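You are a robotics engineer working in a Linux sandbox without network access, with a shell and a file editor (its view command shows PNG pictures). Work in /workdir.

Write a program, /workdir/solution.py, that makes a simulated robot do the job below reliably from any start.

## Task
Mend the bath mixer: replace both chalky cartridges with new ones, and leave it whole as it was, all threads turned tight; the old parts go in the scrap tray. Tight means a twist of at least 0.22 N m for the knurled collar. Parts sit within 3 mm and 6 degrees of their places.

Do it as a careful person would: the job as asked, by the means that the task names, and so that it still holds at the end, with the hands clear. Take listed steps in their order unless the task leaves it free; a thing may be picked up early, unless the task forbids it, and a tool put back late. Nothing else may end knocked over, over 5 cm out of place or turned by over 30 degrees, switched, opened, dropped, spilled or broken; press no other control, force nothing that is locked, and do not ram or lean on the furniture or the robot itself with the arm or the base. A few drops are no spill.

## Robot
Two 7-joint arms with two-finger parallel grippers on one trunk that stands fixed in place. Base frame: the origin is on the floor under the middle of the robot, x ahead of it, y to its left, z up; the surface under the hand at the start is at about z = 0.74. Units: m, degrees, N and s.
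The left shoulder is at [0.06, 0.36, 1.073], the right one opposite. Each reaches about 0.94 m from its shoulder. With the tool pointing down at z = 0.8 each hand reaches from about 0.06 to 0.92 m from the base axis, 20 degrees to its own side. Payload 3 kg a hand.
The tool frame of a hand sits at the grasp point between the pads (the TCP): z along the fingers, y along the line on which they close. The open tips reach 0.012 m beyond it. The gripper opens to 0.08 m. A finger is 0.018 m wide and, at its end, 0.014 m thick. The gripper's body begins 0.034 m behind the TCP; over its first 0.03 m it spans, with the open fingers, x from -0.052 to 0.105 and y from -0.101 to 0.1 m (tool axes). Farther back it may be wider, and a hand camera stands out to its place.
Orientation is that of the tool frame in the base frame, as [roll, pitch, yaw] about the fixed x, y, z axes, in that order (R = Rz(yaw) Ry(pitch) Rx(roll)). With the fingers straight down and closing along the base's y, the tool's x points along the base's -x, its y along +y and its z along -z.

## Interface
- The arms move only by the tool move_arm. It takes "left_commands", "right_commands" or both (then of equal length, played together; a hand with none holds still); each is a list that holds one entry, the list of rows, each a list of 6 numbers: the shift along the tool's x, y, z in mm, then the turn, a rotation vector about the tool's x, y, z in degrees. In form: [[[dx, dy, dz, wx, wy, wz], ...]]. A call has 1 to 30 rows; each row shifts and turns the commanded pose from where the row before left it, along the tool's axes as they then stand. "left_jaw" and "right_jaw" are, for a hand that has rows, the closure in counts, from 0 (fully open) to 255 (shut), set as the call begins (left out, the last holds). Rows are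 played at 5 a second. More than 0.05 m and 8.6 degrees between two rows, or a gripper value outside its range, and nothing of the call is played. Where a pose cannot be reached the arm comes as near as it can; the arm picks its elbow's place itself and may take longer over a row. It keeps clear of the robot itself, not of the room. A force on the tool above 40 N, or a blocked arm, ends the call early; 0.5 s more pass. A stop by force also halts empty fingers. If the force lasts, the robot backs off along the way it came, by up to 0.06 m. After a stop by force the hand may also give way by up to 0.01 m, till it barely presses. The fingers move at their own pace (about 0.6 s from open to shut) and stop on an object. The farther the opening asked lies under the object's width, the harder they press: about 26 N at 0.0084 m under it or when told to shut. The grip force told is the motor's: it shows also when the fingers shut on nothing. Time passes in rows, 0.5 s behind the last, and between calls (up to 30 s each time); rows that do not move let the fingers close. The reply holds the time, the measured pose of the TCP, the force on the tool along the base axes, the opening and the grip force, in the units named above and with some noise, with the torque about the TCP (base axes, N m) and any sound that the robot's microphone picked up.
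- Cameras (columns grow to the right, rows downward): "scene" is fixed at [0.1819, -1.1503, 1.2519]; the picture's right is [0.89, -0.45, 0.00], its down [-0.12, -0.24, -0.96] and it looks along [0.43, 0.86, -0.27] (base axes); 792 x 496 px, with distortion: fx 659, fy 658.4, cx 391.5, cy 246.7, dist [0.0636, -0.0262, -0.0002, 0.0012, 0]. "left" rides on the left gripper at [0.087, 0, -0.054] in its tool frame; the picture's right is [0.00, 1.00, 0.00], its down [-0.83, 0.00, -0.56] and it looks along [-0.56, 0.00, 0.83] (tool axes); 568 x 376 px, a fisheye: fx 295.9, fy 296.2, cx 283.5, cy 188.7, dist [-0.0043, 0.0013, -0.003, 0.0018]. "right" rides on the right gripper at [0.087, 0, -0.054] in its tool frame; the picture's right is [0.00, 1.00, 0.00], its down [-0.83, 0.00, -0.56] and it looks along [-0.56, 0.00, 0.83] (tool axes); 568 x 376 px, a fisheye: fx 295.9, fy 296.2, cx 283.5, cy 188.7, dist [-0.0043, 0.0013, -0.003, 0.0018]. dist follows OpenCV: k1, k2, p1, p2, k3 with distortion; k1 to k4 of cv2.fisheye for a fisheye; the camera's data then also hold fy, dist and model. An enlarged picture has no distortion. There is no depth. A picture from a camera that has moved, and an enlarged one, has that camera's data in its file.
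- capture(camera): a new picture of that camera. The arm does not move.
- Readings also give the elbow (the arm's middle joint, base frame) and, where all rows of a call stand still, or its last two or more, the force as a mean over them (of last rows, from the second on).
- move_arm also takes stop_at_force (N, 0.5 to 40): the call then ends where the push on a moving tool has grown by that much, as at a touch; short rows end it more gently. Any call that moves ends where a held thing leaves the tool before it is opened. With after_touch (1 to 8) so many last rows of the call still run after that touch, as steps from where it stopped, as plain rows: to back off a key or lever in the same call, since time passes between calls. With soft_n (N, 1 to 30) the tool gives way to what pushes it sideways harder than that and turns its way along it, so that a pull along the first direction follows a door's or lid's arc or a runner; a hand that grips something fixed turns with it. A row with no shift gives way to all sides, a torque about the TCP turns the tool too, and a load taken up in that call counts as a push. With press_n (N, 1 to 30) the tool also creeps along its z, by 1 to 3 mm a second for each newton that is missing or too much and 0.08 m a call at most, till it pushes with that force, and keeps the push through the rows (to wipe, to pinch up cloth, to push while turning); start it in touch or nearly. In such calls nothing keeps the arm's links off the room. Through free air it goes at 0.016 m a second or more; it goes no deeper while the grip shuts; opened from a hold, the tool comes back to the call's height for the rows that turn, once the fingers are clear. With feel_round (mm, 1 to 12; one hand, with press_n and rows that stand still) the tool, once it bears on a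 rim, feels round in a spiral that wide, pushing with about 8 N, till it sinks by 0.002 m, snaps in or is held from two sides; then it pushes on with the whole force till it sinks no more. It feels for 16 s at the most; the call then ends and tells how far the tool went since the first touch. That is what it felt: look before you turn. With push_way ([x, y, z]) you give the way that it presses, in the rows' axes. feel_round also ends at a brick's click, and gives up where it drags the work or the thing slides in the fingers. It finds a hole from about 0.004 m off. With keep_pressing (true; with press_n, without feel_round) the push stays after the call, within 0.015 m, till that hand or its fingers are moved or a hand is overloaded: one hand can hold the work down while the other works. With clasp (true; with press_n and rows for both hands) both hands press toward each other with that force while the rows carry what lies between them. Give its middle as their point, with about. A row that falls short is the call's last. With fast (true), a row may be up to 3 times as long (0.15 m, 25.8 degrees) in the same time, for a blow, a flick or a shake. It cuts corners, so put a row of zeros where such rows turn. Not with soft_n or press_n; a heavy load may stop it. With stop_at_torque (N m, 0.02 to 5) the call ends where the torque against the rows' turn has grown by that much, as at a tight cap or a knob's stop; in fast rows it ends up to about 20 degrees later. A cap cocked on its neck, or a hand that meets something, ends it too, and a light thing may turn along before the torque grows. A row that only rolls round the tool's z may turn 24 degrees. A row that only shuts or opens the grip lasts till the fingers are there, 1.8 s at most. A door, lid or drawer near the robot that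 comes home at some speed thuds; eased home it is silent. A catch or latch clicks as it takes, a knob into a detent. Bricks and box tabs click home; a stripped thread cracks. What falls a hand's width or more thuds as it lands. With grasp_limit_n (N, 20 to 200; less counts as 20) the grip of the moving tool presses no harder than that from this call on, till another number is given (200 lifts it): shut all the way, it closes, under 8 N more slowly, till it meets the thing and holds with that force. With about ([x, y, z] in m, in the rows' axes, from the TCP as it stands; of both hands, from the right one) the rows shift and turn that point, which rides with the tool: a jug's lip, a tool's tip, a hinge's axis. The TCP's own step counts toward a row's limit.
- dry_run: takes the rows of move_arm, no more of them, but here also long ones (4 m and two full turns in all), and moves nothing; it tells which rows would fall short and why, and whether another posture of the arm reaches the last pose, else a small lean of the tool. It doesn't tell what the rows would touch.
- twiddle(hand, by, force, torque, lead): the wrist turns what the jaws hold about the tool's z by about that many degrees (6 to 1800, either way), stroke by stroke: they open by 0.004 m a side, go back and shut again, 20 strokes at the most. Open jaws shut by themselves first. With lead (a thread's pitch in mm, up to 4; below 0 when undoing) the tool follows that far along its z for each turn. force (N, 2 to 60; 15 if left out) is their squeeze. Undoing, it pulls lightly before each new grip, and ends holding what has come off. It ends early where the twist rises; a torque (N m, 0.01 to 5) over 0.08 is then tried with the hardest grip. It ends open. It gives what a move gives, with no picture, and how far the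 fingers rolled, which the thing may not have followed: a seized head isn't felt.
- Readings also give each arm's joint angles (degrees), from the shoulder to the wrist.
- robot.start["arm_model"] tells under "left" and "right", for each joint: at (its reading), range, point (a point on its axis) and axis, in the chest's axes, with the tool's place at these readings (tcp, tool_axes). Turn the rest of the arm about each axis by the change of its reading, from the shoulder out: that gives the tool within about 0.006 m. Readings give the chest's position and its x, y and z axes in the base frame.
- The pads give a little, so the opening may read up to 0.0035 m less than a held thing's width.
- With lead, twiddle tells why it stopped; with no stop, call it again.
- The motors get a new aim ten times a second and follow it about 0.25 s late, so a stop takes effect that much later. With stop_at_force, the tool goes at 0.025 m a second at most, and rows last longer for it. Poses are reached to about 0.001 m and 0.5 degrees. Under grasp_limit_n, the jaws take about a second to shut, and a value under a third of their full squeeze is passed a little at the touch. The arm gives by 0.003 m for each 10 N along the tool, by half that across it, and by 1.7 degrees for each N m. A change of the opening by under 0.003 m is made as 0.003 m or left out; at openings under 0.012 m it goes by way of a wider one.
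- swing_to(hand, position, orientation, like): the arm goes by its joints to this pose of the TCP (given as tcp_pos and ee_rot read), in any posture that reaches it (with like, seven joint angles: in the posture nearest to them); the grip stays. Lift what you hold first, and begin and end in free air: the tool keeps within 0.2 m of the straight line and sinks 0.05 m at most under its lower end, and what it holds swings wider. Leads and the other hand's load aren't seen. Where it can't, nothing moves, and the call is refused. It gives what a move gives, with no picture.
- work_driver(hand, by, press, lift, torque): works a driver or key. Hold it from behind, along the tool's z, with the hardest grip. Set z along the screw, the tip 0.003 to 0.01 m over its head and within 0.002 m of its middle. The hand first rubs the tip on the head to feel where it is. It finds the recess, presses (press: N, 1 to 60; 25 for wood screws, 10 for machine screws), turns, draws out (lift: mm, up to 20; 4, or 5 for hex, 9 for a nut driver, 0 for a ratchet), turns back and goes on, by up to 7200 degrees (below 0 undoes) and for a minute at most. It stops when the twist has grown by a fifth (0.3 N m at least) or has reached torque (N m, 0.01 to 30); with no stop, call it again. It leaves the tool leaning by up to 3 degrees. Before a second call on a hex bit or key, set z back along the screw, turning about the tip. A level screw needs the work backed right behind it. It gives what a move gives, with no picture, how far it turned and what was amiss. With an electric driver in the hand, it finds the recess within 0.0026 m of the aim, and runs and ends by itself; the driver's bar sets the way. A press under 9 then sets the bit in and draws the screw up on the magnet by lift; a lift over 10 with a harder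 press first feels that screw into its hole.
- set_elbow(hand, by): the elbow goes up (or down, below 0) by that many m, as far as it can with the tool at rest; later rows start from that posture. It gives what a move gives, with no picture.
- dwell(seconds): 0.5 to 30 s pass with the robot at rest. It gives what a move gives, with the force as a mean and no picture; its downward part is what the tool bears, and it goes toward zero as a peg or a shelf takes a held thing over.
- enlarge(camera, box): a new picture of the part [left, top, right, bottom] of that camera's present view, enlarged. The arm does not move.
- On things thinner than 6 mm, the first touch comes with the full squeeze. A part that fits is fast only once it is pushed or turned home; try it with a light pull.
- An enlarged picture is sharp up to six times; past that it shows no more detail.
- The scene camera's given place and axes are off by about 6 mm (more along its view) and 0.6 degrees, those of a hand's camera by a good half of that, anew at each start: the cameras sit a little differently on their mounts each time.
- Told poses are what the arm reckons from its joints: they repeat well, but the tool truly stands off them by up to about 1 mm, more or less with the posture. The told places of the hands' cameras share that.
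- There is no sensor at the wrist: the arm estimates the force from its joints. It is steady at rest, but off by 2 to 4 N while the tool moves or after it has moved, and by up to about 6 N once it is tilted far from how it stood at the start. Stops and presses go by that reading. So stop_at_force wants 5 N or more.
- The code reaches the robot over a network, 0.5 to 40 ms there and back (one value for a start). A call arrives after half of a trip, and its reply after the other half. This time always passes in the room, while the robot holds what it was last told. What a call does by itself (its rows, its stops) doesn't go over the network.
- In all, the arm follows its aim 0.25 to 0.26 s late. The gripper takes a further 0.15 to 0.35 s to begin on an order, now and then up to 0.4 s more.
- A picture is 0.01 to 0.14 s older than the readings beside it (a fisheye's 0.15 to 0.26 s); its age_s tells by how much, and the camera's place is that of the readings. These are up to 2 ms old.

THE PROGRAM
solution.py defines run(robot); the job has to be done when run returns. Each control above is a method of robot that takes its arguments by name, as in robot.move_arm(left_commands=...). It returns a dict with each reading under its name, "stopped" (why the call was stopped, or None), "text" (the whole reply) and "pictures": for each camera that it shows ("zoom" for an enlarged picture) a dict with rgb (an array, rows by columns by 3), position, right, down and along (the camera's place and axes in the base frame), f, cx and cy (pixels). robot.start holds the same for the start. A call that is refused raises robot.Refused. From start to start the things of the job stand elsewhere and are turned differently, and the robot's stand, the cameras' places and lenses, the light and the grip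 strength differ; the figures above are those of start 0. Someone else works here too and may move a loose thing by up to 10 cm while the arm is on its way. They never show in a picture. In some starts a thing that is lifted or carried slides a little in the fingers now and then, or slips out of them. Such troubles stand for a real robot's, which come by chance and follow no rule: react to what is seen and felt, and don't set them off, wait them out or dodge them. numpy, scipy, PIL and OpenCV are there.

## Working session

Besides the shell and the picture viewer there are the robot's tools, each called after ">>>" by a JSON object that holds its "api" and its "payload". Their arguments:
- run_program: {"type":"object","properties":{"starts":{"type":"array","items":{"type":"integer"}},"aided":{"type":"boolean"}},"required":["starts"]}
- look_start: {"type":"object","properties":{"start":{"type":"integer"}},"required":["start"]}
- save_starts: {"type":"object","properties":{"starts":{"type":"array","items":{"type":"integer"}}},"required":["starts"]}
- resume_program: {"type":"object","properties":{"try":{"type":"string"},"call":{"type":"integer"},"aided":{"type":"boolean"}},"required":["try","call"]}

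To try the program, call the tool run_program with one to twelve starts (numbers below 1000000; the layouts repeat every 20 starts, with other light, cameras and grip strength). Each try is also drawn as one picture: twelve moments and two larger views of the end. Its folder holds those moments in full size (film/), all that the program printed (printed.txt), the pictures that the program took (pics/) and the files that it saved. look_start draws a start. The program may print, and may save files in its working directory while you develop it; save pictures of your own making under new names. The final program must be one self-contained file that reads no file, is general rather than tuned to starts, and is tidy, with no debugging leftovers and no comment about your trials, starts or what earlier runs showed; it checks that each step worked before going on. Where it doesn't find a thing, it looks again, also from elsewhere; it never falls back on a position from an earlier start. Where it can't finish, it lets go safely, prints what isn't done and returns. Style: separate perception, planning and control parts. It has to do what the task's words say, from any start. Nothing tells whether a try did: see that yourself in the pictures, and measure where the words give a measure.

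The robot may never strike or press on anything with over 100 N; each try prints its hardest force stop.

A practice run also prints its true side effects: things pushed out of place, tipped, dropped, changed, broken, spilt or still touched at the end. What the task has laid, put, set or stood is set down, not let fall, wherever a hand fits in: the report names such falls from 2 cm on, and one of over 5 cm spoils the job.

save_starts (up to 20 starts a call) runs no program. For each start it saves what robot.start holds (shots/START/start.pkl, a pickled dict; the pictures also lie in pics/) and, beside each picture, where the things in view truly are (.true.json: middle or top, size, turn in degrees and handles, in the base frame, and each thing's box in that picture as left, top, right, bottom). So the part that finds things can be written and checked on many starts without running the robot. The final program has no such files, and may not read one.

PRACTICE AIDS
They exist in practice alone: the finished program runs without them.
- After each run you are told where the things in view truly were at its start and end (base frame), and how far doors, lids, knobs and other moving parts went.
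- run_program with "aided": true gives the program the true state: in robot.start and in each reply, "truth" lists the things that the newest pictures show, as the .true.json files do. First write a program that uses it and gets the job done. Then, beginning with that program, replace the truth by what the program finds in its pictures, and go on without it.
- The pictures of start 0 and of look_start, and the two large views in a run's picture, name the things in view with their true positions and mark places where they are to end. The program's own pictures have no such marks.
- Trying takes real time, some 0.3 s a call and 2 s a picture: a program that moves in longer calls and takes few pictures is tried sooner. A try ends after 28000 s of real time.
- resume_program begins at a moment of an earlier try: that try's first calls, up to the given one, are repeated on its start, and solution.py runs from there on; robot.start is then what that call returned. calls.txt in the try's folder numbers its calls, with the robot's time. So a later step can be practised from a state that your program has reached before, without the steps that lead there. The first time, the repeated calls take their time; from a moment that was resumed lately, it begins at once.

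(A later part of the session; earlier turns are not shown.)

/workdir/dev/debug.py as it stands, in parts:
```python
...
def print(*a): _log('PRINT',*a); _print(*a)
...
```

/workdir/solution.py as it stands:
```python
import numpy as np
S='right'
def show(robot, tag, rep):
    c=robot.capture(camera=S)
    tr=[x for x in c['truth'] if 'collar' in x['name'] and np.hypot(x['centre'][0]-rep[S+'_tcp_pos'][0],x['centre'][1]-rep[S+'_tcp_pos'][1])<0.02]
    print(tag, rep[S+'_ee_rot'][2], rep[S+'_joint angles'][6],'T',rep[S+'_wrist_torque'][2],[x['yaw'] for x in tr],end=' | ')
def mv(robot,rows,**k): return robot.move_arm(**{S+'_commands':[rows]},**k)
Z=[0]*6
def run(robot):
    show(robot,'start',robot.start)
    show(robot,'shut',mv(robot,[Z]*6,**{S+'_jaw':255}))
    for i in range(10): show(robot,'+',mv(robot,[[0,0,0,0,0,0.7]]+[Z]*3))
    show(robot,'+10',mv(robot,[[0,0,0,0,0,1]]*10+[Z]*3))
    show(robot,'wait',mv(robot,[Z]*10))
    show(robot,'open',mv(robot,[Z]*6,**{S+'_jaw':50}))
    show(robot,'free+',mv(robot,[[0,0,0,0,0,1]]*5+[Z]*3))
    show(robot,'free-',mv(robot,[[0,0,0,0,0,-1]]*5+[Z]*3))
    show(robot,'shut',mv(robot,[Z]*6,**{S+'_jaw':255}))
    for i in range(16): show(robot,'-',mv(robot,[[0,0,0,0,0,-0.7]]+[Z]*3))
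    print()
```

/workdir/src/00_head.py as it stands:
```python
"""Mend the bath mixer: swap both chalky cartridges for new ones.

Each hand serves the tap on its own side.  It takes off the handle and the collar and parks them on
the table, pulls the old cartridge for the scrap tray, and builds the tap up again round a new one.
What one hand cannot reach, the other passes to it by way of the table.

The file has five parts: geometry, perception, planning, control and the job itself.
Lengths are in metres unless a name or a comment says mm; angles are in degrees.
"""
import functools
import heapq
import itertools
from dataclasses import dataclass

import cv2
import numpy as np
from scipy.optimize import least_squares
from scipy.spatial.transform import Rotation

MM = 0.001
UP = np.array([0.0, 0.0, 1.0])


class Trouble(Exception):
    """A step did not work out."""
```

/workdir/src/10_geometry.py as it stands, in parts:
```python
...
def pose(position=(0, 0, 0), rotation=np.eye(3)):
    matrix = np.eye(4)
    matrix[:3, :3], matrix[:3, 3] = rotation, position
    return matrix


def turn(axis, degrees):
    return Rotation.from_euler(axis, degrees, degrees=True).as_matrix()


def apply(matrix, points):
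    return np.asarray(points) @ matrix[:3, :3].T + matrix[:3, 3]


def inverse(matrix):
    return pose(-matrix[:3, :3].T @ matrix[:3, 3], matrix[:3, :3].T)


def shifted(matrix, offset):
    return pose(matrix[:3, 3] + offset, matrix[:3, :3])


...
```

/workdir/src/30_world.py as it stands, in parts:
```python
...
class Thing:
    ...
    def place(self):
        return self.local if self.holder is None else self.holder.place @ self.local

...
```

```bash
cd /workdir && sed -n 318,327p runs/016_start2/calls.txt; cat src/00_head.py src/10_geometry.py > /tmp/base.py; cat > /tmp/exp_lib.py <<'EOF'
np.set_printoptions(precision=2, suppress=True, linewidth=200)
class H:
    def __init__(s,robot,side): s.r,s.s=robot,side; s.rd(robot.start if side+'_tcp_pos' in robot.start else robot.dwell(seconds=0.5))
    def rd(s,rep):
        s.rep=rep; s.place=pose(rep[s.s+'_tcp_pos'],turn('xyz',rep[s.s+'_ee_rot'])); s.F=np.array(rep[s.s+'_ft_force']); s.T=np.array(rep[s.s+'_wrist_torque']); s.w=rep[s.s+'_gripper_width']; return rep
    def play(s,rows,**k): return s.rd(s.r.move_arm(**{s.s+'_commands':[rows]},**k))['stopped']
    def move(s,target,step=0.01,still=1,**k):
        d=inverse(s.place)@target; n=max(1,int(np.ceil(np.linalg.norm(d[:3,3])/step)))
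        rv=Rotation.from_matrix(d[:3,:3]).as_rotvec(degrees=True); n=max(n,int(np.ceil(np.linalg.norm(rv)/8)))
        ps=[s.place@pose(d[:3,3]*i/n,Rotation.from_rotvec(rv*i/n,degrees=True).as_matrix()) for i in range(n+1)]
        rows=[[*map(float,(inverse(a)@b)[:3,3]*1000),*map(float,rv/n)] for a,b in zip(ps,ps[1:])]
        return s.play(rows+[[0.0]*6]*still,**k)
    def shift(s,off,step=0.01,**k): return s.move(shifted(s.place,np.array(off)*MM),step,**k)
def out(*a):
    with open('log.txt','a') as f: print(*a,file=f)
EOF
cat > /tmp/e1.py <<'EOF'
def run(robot):
    h=H(robot,'left'); home=h.place.copy()
    tip=lambda: (apply(h.place,(0,0,0.0418))-apply(home,(0,0,0.0418)))*1000
    out('home',home[:3,3]*1000,h.rep['left_ee_rot'])
    for dx,dy in [(0,0),(0,0),(0.7,0),(-0.7,0),(0,0.7),(0,-0.7),(1.4,0),(-1.4,0),(0,1.4),(0,-1.4),(-0.7,-0.7),(0.7,0.7),(-0.7,0.7),(0.7,-0.7),(0,0)]:
        h.move(shifted(home,np.array([dx,dy,0])*MM),still=2); a=tip(); f0=h.F
        h.shift([0,0,-7],0.001,still=2); b=tip()
        st=h.shift([0,0,-8],0.001,stop_at_force=7); c=tip()
        out((dx,dy),'top',a,'mid',b,'end',c,'rot',h.rep['left_ee_rot'],'F',h.F-f0,'STOP' if st else '')
        h.shift([0,0,-c[2]],0.003)
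EOF
cat /tmp/base.py /tmp/exp_lib.py /tmp/e1.py > solution.py
```

```text
318 692.3 s move_arm
319 693.2 s move_arm
320 693.3 s enlarge
321 695.1 s move_arm
322 696.0 s move_arm
323 697.0 s move_arm
324 697.9 s move_arm
325 698.8 s move_arm
326 701.0 s move_arm
327 713.3 s move_arm
```

>>> {"api": "resume_program", "payload": {"try": "016_start2", "call": 325, "aided": true}}

```text
start 2: the program ran to its end; ended at 802 s after 60 calls; force stops 0; side effects: mixer cold is still touched; picture: runs/018_start2/film.png
truly, at the start (base frame, m): brass cartridge middle [0.619, 0.128, 0.772], turned 16.0 degrees; hot tap handle middle [0.78, 0.095, 0.863], turned -90.0 degrees; brass cartridge middle [0.736, 0.2, 0.772], turned -11.0 degrees; cold tap handle middle [0.78, -0.055, 0.863], turned -90.0 degrees; knurled collar middle [0.78, 0.095, 0.821], turned -90.0 degrees; knurled collar middle [0.78, -0.055, 0.821], turned -90.0 degrees; chalky cartridge middle [0.78, 0.095, 0.832], turned -90.0 degrees; chalky cartridge middle [0.78, -0.055, 0.832], turned -90.0 degrees; scrap tray top [0.636, -0.25, 0.744], turned -109.0 degrees; scrap tray middle [0.636, -0.25, 0.752], turned -109.0 degrees
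truly, at the end (base frame, m): brass cartridge middle [0.619, 0.128, 0.772], turned 16.0 degrees; hot tap handle middle [0.541, 0.199, 0.757], turned -134.0 degrees; brass cartridge middle [0.78, 0.095, 0.859], turned 10.0 degrees; cold tap handle middle [0.54, -0.1, 0.757], turned -46.0 degrees; knurled collar middle [0.52, 0.079, 0.75], turned 122.0 degrees; knurled collar middle [0.48, -0.2, 0.75], turned -96.0 degrees; chalky cartridge middle [0.667, -0.236, 0.776], turned -89.0 degrees; chalky cartridge middle [0.612, -0.242, 0.776], turned -90.0 degrees; scrap tray top [0.636, -0.25, 0.744], turned -109.0 degrees; spares block middle [0.79, 0.29, 0.749], turned -90.0 degrees; leaflet middle [1.081, 0.019, 0.873], turned -86.0 degrees; scrap tray middle [0.636, -0.25, 0.752], turned -109.0 degrees
```

```bash
cd /workdir && cat $(ls -d runs/* | tail -1)/log.txt
```

```text
home [779.7  95.3 871.5] [-179.1, -0.2, 179.6]
(0, 0) top [0. 0. 0.] mid [ 0.5  0.2 -6.9] end [ 0.8  0.2 -8.6] rot [-179.1, -0.2, 179.6] F [-0.1 -0.2  0.5] STOP
(0, 0) top [-0.4 -0.6 -0.3] mid [-0.13 -0.5  -6.9 ] end [  0.37  -0.   -10.3 ] rot [-179.1, -0.1, 179.6] F [ 1.7 -0.7  1.2] STOP
(0.7, 0) top [ 1.1  0.5 -0.1] mid [ 0.6  0.5 -7.6] end [ 0.7  0.3 -8.2] rot [-179.1, -0.2, 179.6] F [0.5 0.6 1.3] STOP
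(-0.7, 0) top [-1.45  0.44 -0.1 ] mid [-1.25  0.24 -7.  ] end [ -0.05   0.12 -12.4 ] rot [-179.4, 0.0, 179.6] F [-1.2  0.8  6.2] 
(0, 0.7) top [-0.03  0.72  0.1 ] mid [-0.03  0.72 -7.2 ] end [-0.23  0.42 -8.5 ] rot [-179.4, -0.1, 179.6] F [ 0.3 -0.3  1. ] STOP
(0, -0.7) top [ 0.03 -0.99  0.41] mid [ 0.23 -0.89 -6.39] end [ 0.03 -0.59 -6.79] rot [-178.7, -0.3, 179.6] F [-1.2 -0.2  0.2] STOP
(1.4, 0) top [ 0.77  0.02 -0.2 ] mid [ 0.87  0.22 -6.6 ] end [ 0.4   0.22 -7.  ] rot [-179.4, -0.2, 179.6] F [-1.   1.5  1.6] STOP
(-1.4, 0) top [-1.17  0.01 -0.59] mid [-1.07  0.21 -7.09] end [-0.87  0.21 -9.09] rot [-178.7, -0.3, 179.6] F [1.4 0.4 1.4] STOP
(0, 1.4) top [-0.1   1.82 -0.6 ] mid [-0.2   1.22 -5.2 ] end [-0.1   1.32 -6.9 ] rot [-179.4, -0.2, 179.6] F [ 0.7  0.2 -0.2] STOP
(0, -1.4) top [ 0.1  -0.78 -0.1 ] mid [ 0.65 -0.87 -3.9 ] end [ 0.97 -0.5  -4.4 ] rot [-179.1, -0.1, 179.6] F [ 1.5  0.3 -0.9] STOP
(-0.7, -0.7) top [-0.45 -0.6   0.2 ] mid [ 0.35  0.1  -4.9 ] end [-0.23  0.4  -6.2 ] rot [-179.1, -0.1, 179.6] F [-1.5  0.1 -0.1] STOP
(0.7, 0.7) top [ 0.55  0.73 -0.8 ] mid [ 0.45  0.54 -6.  ] end [  1.55   0.57 -10.6 ] rot [-179.2, 0.0, 179.7] F [-3.4  0.4  8.7] 
(-0.7, 0.7) top [-0.97  0.65  1.2 ] mid [-0.5   0.65 -4.5 ] end [ 0.13  0.73 -7.3 ] rot [-179.0, -0.3, 179.6] F [ 1.7 -1.2 -2.5] STOP
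(0.7, -0.7) top [ 0.83 -1.15  0.3 ] mid [ 0.93 -0.95 -4.1 ] end [ 1.03 -0.47 -4.5 ] rot [-179.0, -0.3, 179.7] F [-0.6  0.1 -0.2] STOP
(0, 0) top [ 0.12 -0.13 -0.  ] mid [ 0.42  0.07 -5.2 ] end [ 0.69  0.27 -9.2 ] rot [-179.2, 0.2, 179.7] F [ 1.1 -0.3  0. ] STOP
```

```bash
cd /workdir && cat > /tmp/e1.py <<'EOF'
def run(robot):
    h=H(robot,'left'); home=h.place.copy()
    tip=lambda: (apply(h.place,(0,0,0.0418))-apply(home,(0,0,0.0418)))*1000
    def tr():
        c=robot.enlarge(camera='left',box=[223,130,343,250]); return [(x['centre'],x['tilt']) for x in c['truth'] if 'brass' in x['name'] and abs(x['centre'][0]-0.78)<0.02]
    out('home',home[:3,3]*1000,h.rep['left_ee_rot'],h.F,tr())
    h.shift([0,0,-4],0.002,still=2)
    for i in range(36):
        h.shift([0,0,-1],0.001,still=2); out(i,tip(),h.rep['left_ee_rot'],'F',h.F,'T',h.T,h.w, tr() if i%4==3 else '')
        if h.F[2]>33: break
EOF
cat /tmp/base.py /tmp/exp_lib.py /tmp/e1.py > solution.py
```

```text
(no output)
```

>>> {"api": "resume_program", "payload": {"try": "016_start2", "call": 325, "aided": true}}

```text
start 2: the program ran to its end; ended at 745 s after 47 calls; force stops 0; side effects: mixer cold is still touched; picture: runs/019_start2/film.png
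truly, at the start (base frame, m): brass cartridge middle [0.619, 0.128, 0.772], turned 16.0 degrees; hot tap handle middle [0.78, 0.095, 0.863], turned -90.0 degrees; brass cartridge middle [0.736, 0.2, 0.772], turned -11.0 degrees; cold tap handle middle [0.78, -0.055, 0.863], turned -90.0 degrees; knurled collar middle [0.78, 0.095, 0.821], turned -90.0 degrees; knurled collar middle [0.78, -0.055, 0.821], turned -90.0 degrees; chalky cartridge middle [0.78, 0.095, 0.832], turned -90.0 degrees; chalky cartridge middle [0.78, -0.055, 0.832], turned -90.0 degrees; scrap tray top [0.636, -0.25, 0.744], turned -109.0 degrees; scrap tray middle [0.636, -0.25, 0.752], turned -109.0 degrees
truly, at the end (base frame, m): brass cartridge middle [0.619, 0.128, 0.772], turned 16.0 degrees; hot tap handle middle [0.541, 0.199, 0.757], turned -134.0 degrees; brass cartridge middle [0.781, 0.095, 0.835], turned 5.0 degrees; cold tap handle middle [0.54, -0.1, 0.757], turned -46.0 degrees; knurled collar middle [0.52, 0.079, 0.75], turned 122.0 degrees; knurled collar middle [0.48, -0.2, 0.75], turned -96.0 degrees; chalky cartridge middle [0.667, -0.236, 0.776], turned -89.0 degrees; chalky cartridge middle [0.612, -0.242, 0.776], turned -90.0 degrees; scrap tray top [0.636, -0.25, 0.744], turned -109.0 degrees; spares block middle [0.79, 0.29, 0.749], turned -90.0 degrees; leaflet middle [1.081, 0.019, 0.873], turned -86.0 degrees; scrap tray middle [0.636, -0.25, 0.752], turned -109.0 degrees
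```

```bash
cd /workdir && cat $(ls -d runs/* | tail -1)/log.txt
```

```text
home [779.7  95.3 871.5] [-179.1, -0.2, 179.6] [ 0.3 -0.8  0.1] [([0.78, 0.095, 0.861], 0)]
0 [ 0.5  0.4 -4.6] [-179.1, -0.2, 179.6] F [ 0.4 -0.8  0.5] T [ 0.12 -0.02  0.24] 0.0172 
1 [ 0.8  0.3 -5.9] [-179.1, -0.2, 179.6] F [ 0.  -1.1  0.6] T [ 0.12 -0.1   0.27] 0.0172 
2 [ 0.6  0.3 -7.2] [-179.1, -0.2, 179.6] F [ 0.5 -0.6  0.6] T [ 0.12 -0.01  0.3 ] 0.0172 
3 [ 0.67  0.13 -7.5 ] [-179.0, -0.1, 179.6] F [ 0.1 -0.4  2.7] T [0.13 0.01 0.28] 0.0172 [([0.781, 0.095, 0.854], 0)]
4 [ 0.6  0.4 -8.8] [-179.1, -0.2, 179.6] F [-0.2 -0.7  0.4] T [0.2  0.04 0.26] 0.0172 
5 [ 0.63  0.37 -8.8 ] [-179.2, -0.3, 179.6] F [-2.1  1.1  2.4] T [0.25 0.13 0.28] 0.0172 
6 [ 0.6  0.4 -8.8] [-179.1, -0.2, 179.6] F [-1.3 -0.1  3.8] T [0.23 0.1  0.28] 0.0172 
7 [ 0.7  0.4 -9. ] [-179.1, -0.2, 179.6] F [-1.6 -0.1  5.1] T [0.22 0.11 0.27] 0.0172 [([0.78, 0.095, 0.853], 0)]
8 [ 0.9  0.4 -9.1] [-179.1, -0.2, 179.6] F [-1.8  0.1  6.3] T [0.24 0.15 0.26] 0.0172 
9 [ 1.17  0.4  -9.2 ] [-179.1, -0.1, 179.6] F [-2.6  0.5  8. ] T [0.24 0.17 0.26] 0.0172 
10 [ 1.17  0.4  -9.3 ] [-179.1, -0.1, 179.6] F [-2.5  0.3  7.8] T [0.25 0.16 0.27] 0.0172 
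11 [  1.35   0.2  -10.7 ] [-179.1, 0.0, 179.7] F [-1.1  1.   7.8] T [0.33 0.15 0.29] 0.0172 [([0.781, 0.095, 0.851], 1)]
12 [  1.55   0.2  -12.6 ] [-179.1, 0.0, 179.7] F [-1.3  0.7  7. ] T [0.38 0.22 0.21] 0.0172 
13 [  1.55   0.2  -13.1 ] [-179.1, 0.0, 179.7] F [-1.3  1.1  7.2] T [0.34 0.19 0.19] 0.0172 
14 [  1.35   0.1  -13.1 ] [-179.1, 0.0, 179.7] F [-1.7  1.2  7.8] T [0.35 0.18 0.18] 0.0172 
15 [  1.35   0.1  -13.1 ] [-179.1, 0.0, 179.7] F [-2.5  1.3  9.5] T [0.36 0.2  0.2 ] 0.0172 [([0.781, 0.095, 0.848], 1)]
16 [  1.45   0.1  -13.1 ] [-179.1, 0.0, 179.7] F [-2.9  1.6 10.8] T [0.37 0.23 0.2 ] 0.0172 
17 [  2.22   0.2  -13.5 ] [-179.1, 0.1, 179.7] F [-3.   1.8 12.1] T [0.37 0.24 0.19] 0.0172 
18 [  2.72   0.4  -14.5 ] [-179.1, 0.1, 179.7] F [-1.7  1.7 11.8] T [0.31 0.22 0.2 ] 0.0172 
19 [  2.52   0.4  -15.7 ] [-179.1, 0.1, 179.7] F [-1.2  2.6 12.1] T [0.3  0.25 0.25] 0.0172 [([0.782, 0.095, 0.846], 3)]
20 [  2.42   0.1  -16.9 ] [-179.1, 0.1, 179.7] F [-1.5  2.9 12.4] T [0.21 0.28 0.24] 0.0172 
21 [  2.32  -0.   -18.2 ] [-179.1, 0.1, 179.7] F [-1.7  2.7 12.3] T [0.3  0.15 0.18] 0.0172 
22 [  2.12  -0.1  -19.4 ] [-179.1, 0.1, 179.7] F [-1.6  2.8 12.4] T [0.26 0.18 0.17] 0.0172 
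23 [  2.12  -0.1  -19.4 ] [-179.1, 0.1, 179.7] F [-1.6  2.7 12.2] T [0.27 0.18 0.17] 0.0172 [([0.782, 0.095, 0.842], 3)]
24 [  2.35   0.2  -21.1 ] [-179.1, 0.0, 179.7] F [-2.6  2.7 12.3] T [0.25 0.1  0.14] 0.0172 
25 [  2.49  -0.   -21.8 ] [-179.1, 0.2, 179.7] F [-1.3  3.2 12.7] T [0.24 0.04 0.15] 0.0172 
26 [  2.39   0.2  -22.5 ] [-179.1, 0.2, 179.7] F [-1.5  3.6 13.5] T [0.3  0.07 0.18] 0.0172 
27 [  2.39   0.2  -22.6 ] [-179.1, 0.2, 179.7] F [-2.   3.8 14.4] T [0.28 0.08 0.18] 0.0172 [([0.782, 0.095, 0.839], 4)]
28 [  2.29   0.2  -22.8 ] [-179.1, 0.2, 179.7] F [-2.6  4.1 15.7] T [0.29 0.09 0.18] 0.0172 
29 [  2.49  -0.   -24.1 ] [-179.1, 0.2, 179.7] F [-2.9  3.9 15.7] T [0.33 0.1  0.27] 0.0172 
30 [  2.39  -0.   -24.2 ] [-179.1, 0.2, 179.7] F [-3.3  4.  16.2] T [0.31 0.09 0.26] 0.0172 
31 [  2.59   0.3  -25.3 ] [-179.1, 0.2, 179.7] F [-3.7  3.8 16.4] T [0.3  0.09 0.26] 0.0172 [([0.781, 0.095, 0.837], 4)]
32 [  2.67   0.1  -26.2 ] [-179.1, 0.3, 179.7] F [-4.5  4.3 17.3] T [0.29 0.17 0.27] 0.0172 
33 [  2.67   0.1  -26.3 ] [-179.1, 0.3, 179.7] F [-4.8  4.4 17.8] T [0.28 0.16 0.27] 0.0172 
34 [  2.67   0.1  -26.5 ] [-179.1, 0.3, 179.7] F [-5.7  4.8 19.3] T [0.27 0.17 0.28] 0.0172 
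35 [  2.74   0.1  -26.6 ] [-179.1, 0.4, 179.6] F [-6.6  5.1 21.1] T [0.28 0.16 0.27] 0.0172 [([0.781, 0.095, 0.835], 4)]
```

```bash
cd /workdir && cat > /tmp/e1.py <<'EOF'
def run(robot):
    h=H(robot,'left'); home=h.place.copy()
    tip=lambda: (apply(h.place,(0,0,0.0418))-apply(home,(0,0,0.0418)))*1000
    def tr():
        c=robot.enlarge(camera='left',box=[223,130,343,250]); return [(x['centre'],x['tilt']) for x in c['truth'] if 'brass' in x['name'] and abs(x['centre'][0]-0.78)<0.02]
    out('home',home[:3,3]*1000,h.rep['left_ee_rot'],h.F,tr())
    for aim in ([-0.3,0.0],[0.5,-0.5]):
        out('aim',aim)
        h.shift([0,0,-4],0.002,still=2)
        for i in range(26):
            e=0.7*(np.array(aim)-tip()[:2])
            h.shift([*e,-2],0.001,still=1); out(i,tip(),'F',h.F,h.w, tr() if i%4==3 else '')
            if h.F[2]>30: break
        out(tr())
        for i in range(26):
            e=0.7*(np.array(aim)-tip()[:2])
            h.shift([*e,4],0.002,still=1); out('up',tip(),'F',h.F)
            if tip()[2]>2: break
        out(tr())
EOF
cat /tmp/base.py /tmp/exp_lib.py /tmp/e1.py > solution.py
```

```text
(no output)
```

>>> {"api": "resume_program", "payload": {"try": "016_start2", "call": 325, "aided": true}}

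```text
start 2: the program ran to its end; ended at 800 s after 91 calls; force stops 0; side effects: mixer cold is still touched; picture: runs/020_start2/film.png
truly, at the start (base frame, m): brass cartridge middle [0.619, 0.128, 0.772], turned 16.0 degrees; hot tap handle middle [0.78, 0.095, 0.863], turned -90.0 degrees; brass cartridge middle [0.736, 0.2, 0.772], turned -11.0 degrees; cold tap handle middle [0.78, -0.055, 0.863], turned -90.0 degrees; knurled collar middle [0.78, 0.095, 0.821], turned -90.0 degrees; knurled collar middle [0.78, -0.055, 0.821], turned -90.0 degrees; chalky cartridge middle [0.78, 0.095, 0.832], turned -90.0 degrees; chalky cartridge middle [0.78, -0.055, 0.832], turned -90.0 degrees; scrap tray top [0.636, -0.25, 0.744], turned -109.0 degrees; scrap tray middle [0.636, -0.25, 0.752], turned -109.0 degrees
truly, at the end (base frame, m): brass cartridge middle [0.619, 0.128, 0.772], turned 16.0 degrees; hot tap handle middle [0.541, 0.199, 0.757], turned -134.0 degrees; brass cartridge middle [0.782, 0.093, 0.868], turned 9.0 degrees; cold tap handle middle [0.54, -0.1, 0.757], turned -46.0 degrees; knurled collar middle [0.52, 0.079, 0.75], turned 122.0 degrees; knurled collar middle [0.48, -0.2, 0.75], turned -96.0 degrees; chalky cartridge middle [0.667, -0.236, 0.776], turned -89.0 degrees; chalky cartridge middle [0.612, -0.242, 0.776], turned -90.0 degrees; scrap tray top [0.636, -0.25, 0.744], turned -109.0 degrees; spares block middle [0.79, 0.29, 0.749], turned -90.0 degrees; leaflet middle [1.081, 0.019, 0.873], turned -86.0 degrees; scrap tray middle [0.636, -0.25, 0.752], turned -109.0 degrees
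```

```bash
cd /workdir && cat $(ls -d runs/* | tail -1)/log.txt
```

```text
home [779.7  95.3 871.5] [-179.1, -0.2, 179.6] [ 0.3 -0.8  0.1] [([0.78, 0.095, 0.861], 0)]
aim [-0.3, 0.0]
0 [-0.1  -0.47 -5.9 ] F [ 0.1 -0.3 -0.1] 0.0172 
1 [-0.4  -0.27 -7.4 ] F [-0.4 -0.2  1. ] 0.0172 
2 [-0.3  0.  -8.9] F [-0.6  0.2  3.1] 0.0172 
3 [-0.13 -0.   -9.1 ] F [-1.5  0.4  6.2] 0.0172 [([0.78, 0.095, 0.852], 0)]
4 [  0.4  -0.2 -10.1] F [-2.4  0.9  7.9] 0.0172 
5 [  0.22   0.13 -12.8 ] F [ 1.9 -0.8  5.5] 0.0172 
6 [  0.19   0.15 -13.1 ] F [ 2.1 -0.7  8.5] 0.0172 
7 [  0.29  -0.07 -13.8 ] F [ 1.1  0.1 10.8] 0.0172 [([0.78, 0.095, 0.848], 1)]
8 [  0.29  -0.07 -15.8 ] F [ 0.8 -0.8 10.8] 0.0172 
9 [ -0.11  -0.17 -17.7 ] F [ 0.9 -0.7 10.4] 0.0172 
10 [  0.39   0.03 -20.2 ] F [ 0.8 -0.3  9.9] 0.0172 
11 [ -0.16   0.25 -21.6 ] F [ 2.6 -0.9  9.8] 0.0172 [([0.779, 0.095, 0.84], 1)]
12 [  0.07   0.12 -23.6 ] F [ 0.7  1.1 10. ] 0.0172 
13 [ -0.56   0.25 -25.2 ] F [ 1.1 -0.7  9.4] 0.0172 
14 [ -0.31  -0.07 -28.3 ] F [ 0.3 -0.6  9.1] 0.0172 
15 [ -0.01  -0.07 -29.3 ] F [-1.1 -0.2 12.5] 0.0172 [([0.78, 0.095, 0.832], 1)]
16 [  0.06  -0.1  -29.3 ] F [ 0.1  0.7 15.2] 0.0172 
17 [  0.14  -0.18 -29.3 ] F [ 0.8 -0.4 17.5] 0.0172 
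18 [  0.31  -0.28 -29.6 ] F [-0.3 -0.2 20.1] 0.0172 
19 [  0.18  -0.08 -30.3 ] F [ 0.6 -1.1 21.8] 0.0172 [([0.78, 0.095, 0.832], 0)]
20 [  0.36  -0.28 -31.2 ] F [ 1.1 -0.1 23.6] 0.0173 
21 [  0.43  -0.21 -31.2 ] F [-1.1  0.6 27.8] 0.0173 
22 [  0.5   -0.28 -31.19] F [-0.2 -0.6 30.1] 0.0173 
[([0.78, 0.095, 0.832], 0)]
up [  0.5   -0.28 -31.19] F [ 5.7 -1.6 23. ]
up [  0.3   -0.18 -31.19] F [10.6 -4.4 16.2]
up [  0.03  -0.05 -31.19] F [12.2 -4.   9.6]
up [ -0.25   0.18 -30.79] F [15.3 -5.3  3.3]
up [ -0.75   0.38 -30.49] F [17.3 -6.1 -1.3]
up [ -1.16   0.32 -30.3 ] F [19.8 -6.2 -7.8]
up [ -1.41   0.43 -30.1 ] F [ 19.7  -7.5 -11.8]
up [ -2.9    0.43 -29.2 ] F [ 15.4  -5.7 -14.8]
up [ -3.62   0.8  -25.8 ] F [  6.4  -2.8 -12.7]
up [ -1.42   0.37 -16.2 ] F [-2.7  0.4 -9.2]
up [ -0.47  -0.15 -10.3 ] F [-2.4  2.7 -5.4]
up [-0.03 -0.07 -5.3 ] F [ 0.5  0.  -0.8]
up [ 0.   0.  -1.1] F [-0.3 -0.5 -0.8]
up [-1.  -0.5  2.3] F [-0.4 -0.3 -0.5]
[([0.78, 0.094, 0.864], 1)]
aim [0.5, -0.5]
0 [ 0.3 -0.4 -4. ] F [-0.7 -0.7 -0.4] 0.0172 
1 [ 0.5 -0.5 -5.6] F [-1.2 -1.1  0.3] 0.0172 
2 [ 0.4 -0.4 -6.8] F [-1.6 -0.7  2.2] 0.0172 
3 [ 0.37 -0.37 -6.8 ] F [-3.2  0.1  6.1] 0.0172 [([0.782, 0.095, 0.855], 1)]
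4 [ 0.37 -0.27 -6.9 ] F [-4.7  0.6  9.3] 0.0172 
5 [ 0.45 -0.27 -7.  ] F [-5.9  1.2 12.4] 0.0172 
6 [ 1.22 -0.27 -7.1 ] F [-6.1  1.4 15.1] 0.0172 
7 [ 1.87 -0.3  -7.2 ] F [-6.1  2.4 18. ] 0.0172 [([0.782, 0.095, 0.855], 4)]
8 [ 1.71 -0.15 -7.5 ] F [-4.7  2.3 20.3] 0.0172 
9 [  0.29   0.2  -16.9 ] F [0.8 1.6 6.6] 0.0172 
10 [  0.34   0.17 -17.  ] F [1.4 2.7 8.9] 0.0172 
11 [  0.54   0.17 -18.2 ] F [ 1.1  3.5 10.6] 0.0172 [([0.781, 0.095, 0.844], 3)]
12 [  0.67  -0.06 -20.8 ] F [ 0.2  4.  11.1] 0.0172 
13 [  0.49  -0.16 -22.6 ] F [-0.8  4.5 11.8] 0.0172 
14 [  0.59  -0.06 -24.2 ] F [-1.4  4.8 12.7] 0.0172 
15 [  0.29  -0.16 -26.6 ] F [-0.6  5.1 12.2] 0.0172 [([0.781, 0.095, 0.836], 3)]
16 [  0.5   -0.28 -27.8 ] F [-3.3  8.  13.9] 0.0172 
17 [  0.37  -0.28 -29.3 ] F [-4.9  8.7 16.3] 0.0172 
18 [  0.44  -0.28 -29.8 ] F [-6.9  9.3 19.4] 0.0172 
19 [  0.34   0.12 -30.  ] F [-7.3  9.8 21.1] 0.0172 [([0.781, 0.095, 0.833], 3)]
20 [  0.49   0.02 -30.2 ] F [-7.1 10.8 24.1] 0.0172 
21 [  0.29  -0.08 -30.7 ] F [-8.8 11.4 27. ] 0.0173 
22 [  0.19  -0.01 -31.2 ] F [-13.4  14.   30.9] 0.0173 
[([0.78, 0.095, 0.832], 0)]
up [  0.49  -0.01 -31.3 ] F [-8.9 12.3 23.3]
up [  0.42  -0.01 -31.3 ] F [-5.5 11.  16.7]
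up [  0.34  -0.01 -31.3 ] F [-3.  10.2 12. ]
up [  0.3    0.06 -31.3 ] F [-2.4 11.   6. ]
up [  0.22  -0.04 -31.3 ] F [ 1.6  9.2 -0.7]
up [ -0.22  -0.06 -31.1 ] F [ 5.   7.6 -7. ]
up [ -0.54   0.01 -29.5 ] F [  2.6   8.6 -10.2]
up [ -0.61  -0.12 -26.7 ] F [  1.4  10.2 -10.3]
up [ -0.46  -0.12 -22.9 ] F [  0.4   8.3 -10.6]
up [ -0.56  -0.14 -19.5 ] F [  0.1   7.9 -10.4]
up [ -0.46  -0.37 -15.1 ] F [ -1.2   7.8 -11.6]
up [  0.74  -0.97 -10.1 ] F [-2.   8.2 -9.9]
up [ 2.28 -7.4   0.9 ] F [-0.9 -1.3 -0.1]
up [ 1.28 -2.1   4.5 ] F [-0.7 -1.7 -0.1]
[([0.782, 0.093, 0.868], 2)]
```

```bash
cd /workdir && wc -l src/*.py dev/*.py && cat build.sh && cat src/00_head.py src/10_geometry.py src/15_shapes.py
```

```text
   26 src/00_head.py
  195 src/10_geometry.py
   91 src/15_shapes.py
  243 src/20_view.py
  405 src/30_world.py
  205 src/40_planning.py
   91 src/50_control.py
  412 src/60_job.py
   20 dev/adjust.py
   58 dev/debug.py
   13 dev/devlib.py
   49 dev/fitdims.py
   25 dev/kin.py
   55 dev/lib0.py
   13 dev/mont.py
 1901 total
#!/bin/bash
cd /workdir
if [ "$1" = dev ]; then cat src/*.py dev/debug.py $2 > solution.py; else cat src/*.py > solution.py; fi
python3 -c "import runpy;runpy.run_path('solution.py')" && wc -l solution.py
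"""Mend the bath mixer: swap both chalky cartridges for new ones.

Each hand serves the tap on its own side.  It takes off the handle and the collar and parks them on
the table, pulls the old cartridge for the scrap tray, and builds the tap up again round a new one.
What one hand cannot reach, the other passes to it by way of the table.

The file has five parts: geometry, perception, planning, control and the job itself.
Lengths are in metres unless a name or a comment says mm; angles are in degrees.
"""
import functools
import heapq
import itertools
from dataclasses import dataclass

import cv2
import numpy as np
from scipy.optimize import least_squares
from scipy.spatial.transform import Rotation

MM = 0.001
UP = np.array([0.0, 0.0, 1.0])


class Trouble(Exception):
    """A step did not work out."""


# ======================================================================================================
# Geometry: poses, solids, and the shapes of the things
# ======================================================================================================

def pose(position=(0, 0, 0), rotation=np.eye(3)):
    matrix = np.eye(4)
    matrix[:3, :3], matrix[:3, 3] = rotation, position
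    return matrix


def turn(axis, degrees):
    return Rotation.from_euler(axis, degrees, degrees=True).as_matrix()


def apply(matrix, points):
    return np.asarray(points) @ matrix[:3, :3].T + matrix[:3, 3]


def inverse(matrix):
    return pose(-matrix[:3, :3].T @ matrix[:3, 3], matrix[:3, :3].T)


def shifted(matrix, offset):
    return pose(matrix[:3, 3] + offset, matrix[:3, :3])


def lifted(matrix, height):
    return shifted(matrix, UP * height)


def spun(matrix, degrees):
    """The pose turned about its own z axis."""
    return matrix @ pose(rotation=turn("z", degrees))


def nudge(step):
    """A small motion, given as three shifts in mm and a rotation vector."""
    return pose(np.asarray(step[:3]) * MM, Rotation.from_rotvec(step[3:], degrees=True).as_matrix())


def unit(vectors):
    return vectors / (np.linalg.norm(vectors, axis=-1, keepdims=True) + 1e-12)


def wrap(degrees, period=360.0):
    return (degrees + period / 2) % period - period / 2


def heading(vector):
    return float(np.degrees(np.arctan2(vector[1], vector[0])))


def angle_between(a, b):
    return float(np.degrees(np.arctan2(np.linalg.norm(np.cross(a, b)), np.dot(a, b))))


def level_distance(a, b):
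    return float(np.linalg.norm(np.subtract(a[:2], b[:2])))


def lattice(*axes):
    return np.stack(np.meshgrid(*axes, indexing="ij"), -1).reshape(-1, len(axes))


class Lathe:
    """A solid turned about its z axis.  Outside and bore are lists of (radius, height) in mm."""

    def __init__(self, outside, bore=(), place=np.eye(4), rims=None, flanks=True):
        self.outside = np.array(outside, float) * MM
        self.bore = np.array(bore, float).reshape(-1, 2) * MM
        self.place, self.flanks = place, flanks
        self.rims = np.vstack([self.outside, self.bore]) if rims is None else np.reshape(rims, (-1, 2)) * MM

    @staticmethod
    def _radius_at(profile, height):
        rising = profile[:, 1] + 1e-7 * np.arange(len(profile))
        return np.interp(height, rising, profile[:, 0], left=-1.0, right=-1.0)

    def contains(self, points, skin):
        local = apply(inverse(self.place), points)
        radius, height = np.hypot(local[..., 0], local[..., 1]), local[..., 2]
        inside = np.ones(radius.shape, bool)
        for level in (height - skin, height + skin):
            inside &= radius < self._radius_at(self.outside, level) - skin
            if len(self.bore):
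                inside &= radius > self._radius_at(self.bore, level) + skin
        return inside

    def distance(self, points):
        """Distance to the stack of cylinders that encloses the solid."""
        local = apply(inverse(self.place), points)
        radius, height = np.hypot(local[..., 0], local[..., 1]), local[..., 2]
        nearest = np.full(radius.shape, np.inf)
        for (r0, h0), (r1, h1) in zip(self.outside, self.outside[1:]):
            if h1 > h0:
                across, along = radius - max(r0, r1), np.maximum(h0 - height, height - h1)
                outside = np.hypot(np.maximum(across, 0), np.maximum(along, 0))
                nearest = np.minimum(nearest, outside + np.minimum(np.maximum(across, along), 0))
        return nearest

    def edges(self, eye, spacing):
        """Points and tangents along the rims, and along the flanks as seen from the eye."""
        points, tangents = [np.zeros((0, 3))], [np.zeros((0, 3))]
        for radius, height in self.rims:
            angles = np.linspace(0, 2 * np.pi, max(8, int(2 * np.pi * radius / spacing)), endpoint=False)
            points.append(np.c_[radius * np.cos(angles), radius * np.sin(angles), np.full(len(angles), height)])
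            tangents.append(np.c_[-np.sin(angles), np.cos(angles), np.zeros(len(angles))])
        eye = apply(inverse(self.place), eye)
        for (r0, h0), (r1, h1) in zip(self.outside, self.outside[1:]):
            if not self.flanks or h1 - h0 < 2 * MM:
                continue
            grazing = (r0 + (r1 - r0) / (h1 - h0) * (eye[2] - h0)) / (np.hypot(eye[0], eye[1]) + 1e-9)
            if abs(grazing) >= 1:
                continue
            count = max(1, int((h1 - h0) / spacing))
            share = ((np.arange(count) + 0.5) / count)[:, None]
            for side in (1, -1):
                angle = np.arctan2(eye[1], eye[0]) + side * np.arccos(grazing)
                low, high = (np.array([r * np.cos(angle), r * np.sin(angle), h]) for r, h in ((r0, h0), (r1, h1)))
                points.append(low + share * (high - low))
                tangents.append(np.tile(unit(high - low), (count, 1)))
        return apply(self.place, np.vstack(points)), np.vstack(tangents) @ self.place[:3, :3].T

    @functools.cache
    def skins(self, spacing):
        """Points on the outside, in one array for each solid."""
        rings = []
        for start, end in zip(self.outside, self.outside[1:]):
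            for radius, height in np.linspace(start, end, 2 + int(np.linalg.norm(end - start) / spacing)):
                angles = np.linspace(0, 2 * np.pi, max(8, int(2 * np.pi * radius / spacing)), endpoint=False)
                rings.append(np.c_[radius * np.cos(angles), radius * np.sin(angles), np.full(len(angles), height)])
        return [apply(self.place, np.unique(np.vstack(rings), axis=0))]


class Box:
    """A box between two corners, given in mm, with its upright edges rounded by `corner` mm."""

    def __init__(self, low, high, place=np.eye(4), corner=0.0):
        low, high = np.array(low) * MM, np.array(high) * MM
        self.half, self.corner = (high - low) / 2, corner * MM
        self.place = place @ pose((low + high) / 2)

    def distance(self, points):
        gap = np.abs(apply(inverse(self.place), points)) - self.half + [self.corner, self.corner, 0]
        across = (np.hypot(np.maximum(gap[..., 0], 0), np.maximum(gap[..., 1], 0))
                  + np.minimum(np.maximum(gap[..., 0], gap[..., 1]), 0) - self.corner)
        along = gap[..., 2]
        return np.hypot(np.maximum(across, 0), np.maximum(along, 0)) + np.minimum(np.maximum(across, along), 0)

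    def contains(self, points, skin):
        return self.distance(points) < -skin

    def edges(self, eye, spacing):
        """Points and tangents along the straight edges of the top and the bottom."""
        points, tangents = [], []
        for along, side, level in itertools.product((0, 1), (-1, 1), (-1, 1)):
            length = self.half[along] - self.corner
            line = np.tile(self.half * [side, side, level], (max(2, int(2 * length / spacing)), 1))
            line[:, along] = np.linspace(-length, length, len(line) + 2)[1:-1]
            points.append(line)
            tangents.append(np.tile(np.eye(3)[along], (len(line), 1)))
        return apply(self.place, np.vstack(points)), np.vstack(tangents) @ self.place[:3, :3].T

    @functools.cache
    def skins(self, spacing):
        grid = lattice(*(np.linspace(-half, half, 2 + int(2 * half / spacing)) for half in self.half))
        return [apply(self.place, grid[np.isclose(np.abs(grid), self.half).any(axis=1)])]


@dataclass
class Body:
    """Solids, or other bodies, at a pose."""
    solids: tuple
    place: np.ndarray

    def contains(self, points, skin):
        local = apply(inverse(self.place), points)
        return np.any([solid.contains(local, skin) for solid in self.solids], axis=0)

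    def distance(self, points):
        local = apply(inverse(self.place), points)
        return np.min([solid.distance(local) for solid in self.solids], axis=0)

    def skins(self, spacing):
        return [apply(self.place, skin) for solid in self.solids for skin in solid.skins(spacing)]

    def skin(self, spacing=5 * MM):
        return np.vstack(self.skins(spacing))

    def edges(self, eye, spacing):
        found = [solid.edges(apply(inverse(self.place), eye), spacing) for solid in self.solids]
        points, tangents = (np.vstack(part) for part in zip(*found))
        return apply(self.place, points), tangents @ self.place[:3, :3].T



def rod(start, end, radius):
    """A round bar between two points, all in mm."""
    start, end = np.array(start, float), np.array(end, float)
    rotation = Rotation.align_vectors([end - start], [UP])[0].as_matrix()
    return Lathe([(radius, 0), (radius, np.linalg.norm(end - start))], place=pose(start * MM, rotation), rims=[])


def at_height(millimetres):
    return pose(UP * millimetres * MM)


# The loose parts have their origin in the middle of their underside.
CARTRIDGE = (Lathe([(9.5, 0), (9.5, 24), (13.5, 24), (13.5, 27.3), (12.9, 27.9), (9, 27.9), (9, 44.9), (8, 45.9),
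                    (4, 45.9), (4, 63), (3, 64)],
                   rims=[(9.5, 0), (9.5, 3.5), (13.5, 24), (13.5, 27.3), (9, 27.9), (9, 44.9), (8, 45.9), (4, 45.9),
                         (4, 63), (3, 64)]),)
COLLAR = (Lathe([(20.1, 0), (20.1, 18), (19.1, 19)], [(15.5, 0), (15.5, 16), (9.4, 16), (9.4, 18.5), (9.9, 19)],
                rims=[(20.1, 0), (15.5, 0), (20.1, 18), (19.1, 19), (9.9, 19)]),)
HANDLE = (Lathe([(12.5, 0), (12.5, 28.4), (11, 29.9), (11, 32), (9, 33)],
                rims=[(12.5, 0), (12.5, 28.4), (11, 29.9), (9, 33)]),
          *(Lathe([(4.5, 11), (6.25, 26.4), (3.6, 28.5)], rims=[(3.6, 28.5)],
                  place=pose(UP * 21.9 * MM, turn("z", angle) @ turn("y", 90))) for angle in (0, 90, 180, 270)))

# The fixtures have their origin on the table.  The mixer's y axis points to the hot tap, its spout along -x.
PILLAR = (Lathe([(28.2, 20), (21.1, 26.1), (21.1, 67.6), (20.1, 68.6), (15.15, 68.6), (15.15, 82.9), (14.1, 84)],
                [(10.2, 60), (10.2, 82.75), (11.45, 84)],
                rims=[(28.2, 20), (21.1, 26.1), (21.2, 59.25), (21.2, 65.25), (20.1, 68.6), (15.15, 82.9), (14.1, 84),
                      (10.2, 82.75), (11.45, 84)]),)
MIXER = (Box((-50, -128, 0), (50, 128, 20)), rod((0, -56, 47), (0, 56, 47), 17),
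         rod((-12, 0, 52), (-78, 0, 68), 10.5), rod((-76, 0, 69), (-102, 0, 60), 10.5),
         rod((-100, 0, 64), (-107, 0, 35), 10.5))
TAP_SPACING = 0.150
TRAY = (Box((-60, -65, 0), (60, 65, 25), corner=12),)
TRAY_FLOOR = 4 * MM
BLOCK = (Box((-55, -25, 0), (55, 25, 18)),)
LEAFLET = (Box((0, -210, -1), (298, 210, 0), place=pose(rotation=turn("y", -63))),)
LEAFLET_STAND = (Box((105, -210, 0), (195, 210, 190)),)
STRAY = (Lathe([(25, 0), (25, 65)]),)

# The hand, in the tool frame; a finger has its pad in the plane y = 0.
FINGER = (Box((-9.5, 0, -10), (9.5, 14, 12)), Box((-10.5, 4, -22), (10.5, 21, -8)), Box((-11, 10, -36), (11, 27, -18)))
PALM = (Box((-25, -102, -60), (25, 102, -34)),)
WRIST = (Box((-33, -103, -135), (33, 103, -55)), Box((-53, -18, -75), (-20, 18, -34)),
         Box((76, -15, -80), (114, 15, -41)), rod((25, 0, -94), (90, 0, -62), 8), rod((0, 0, -100), (0, 0, -320), 55))


def jaws(opening):
    return (*PALM, *(Body(FINGER, spun(np.eye(4), side) @ pose((0, opening / 2, 0))) for side in (0, 180)))


@dataclass(frozen=True)
class Grasp:
    height: float          # of the point on the part's axis that comes between the pads
    width: float           # of the part there
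    beyond: float = 0.0    # how far beyond the TCP that point lies


@dataclass(frozen=True, eq=False)
class Kind:
    """What is known of one kind of thing.  Heights are those of its underside."""
    solids: tuple
    height: float
    period: float = 0.0    # it looks the same again after this turn about its axis; 0 if it is round
    marks: tuple = ()      # solids whose outside shows its colour
    falls: tuple = ()      # the tilts at which it may come to lie
    grasps: tuple = ()     # the first is the one to fit it by
    entry: float = 0.0     # the height on a tap at which a narrow fit begins,
    rest: float = 0.0      # the one down to which it is pushed,
    seat: float = 0.0      # and the one at which it belongs
    push: float = 0.0      # in N

    def resting(self, position, yaw=0.0, tilt=0.0):
        """Its pose with its middle straight over that point of a level surface, on which it rests."""
        rotation = turn("z", yaw) @ turn("y", tilt) @ turn("z", self.period / 2 if tilt else 0)
        lowest = Body(self.solids, pose(rotation=rotation)).skin()[:, 2].min()
        return pose(position - rotation[:, 2] * [1, 1, 0] * self.height / 2 - UP * lowest, rotation)


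CARTRIDGES = Kind(CARTRIDGE, 64 * MM, marks=(Lathe([(9.6, 6), (9.6, 22)]), Lathe([(9.2, 30), (9.2, 44)])),
                  falls=(81, 90, 104), grasps=(Grasp(42.5 * MM, 18 * MM), Grasp(59.5 * MM, 8 * MM)),
                  entry=84 * MM, rest=60 * MM, seat=60 * MM, push=30)
COLLARS = Kind(COLLAR, 19 * MM, falls=(180, 90), grasps=(Grasp(13 * MM, 40 * MM, 7.5 * MM),),
               entry=90 * MM, rest=77.5 * MM, seat=72 * MM, push=6)
HANDLES = Kind(HANDLE, 33 * MM, period=90, marks=(Lathe([(2, 33.2), (7, 33.2)]),),
               falls=(180, 59, 155), grasps=(Grasp(20 * MM, 31 * MM),),
               entry=124 * MM, rest=106 * MM, seat=106 * MM, push=15)
PILLARS = Kind(PILLAR, 84 * MM)
TRAYS = Kind(TRAY, 25 * MM, period=180, marks=(Box((-40, -40, 25.2), (40, 40, 25.4)),))
BLOCKS = Kind(BLOCK, 18 * MM, period=180, marks=(Box((-50, -20, 18.2), (50, 20, 18.4)),))
```

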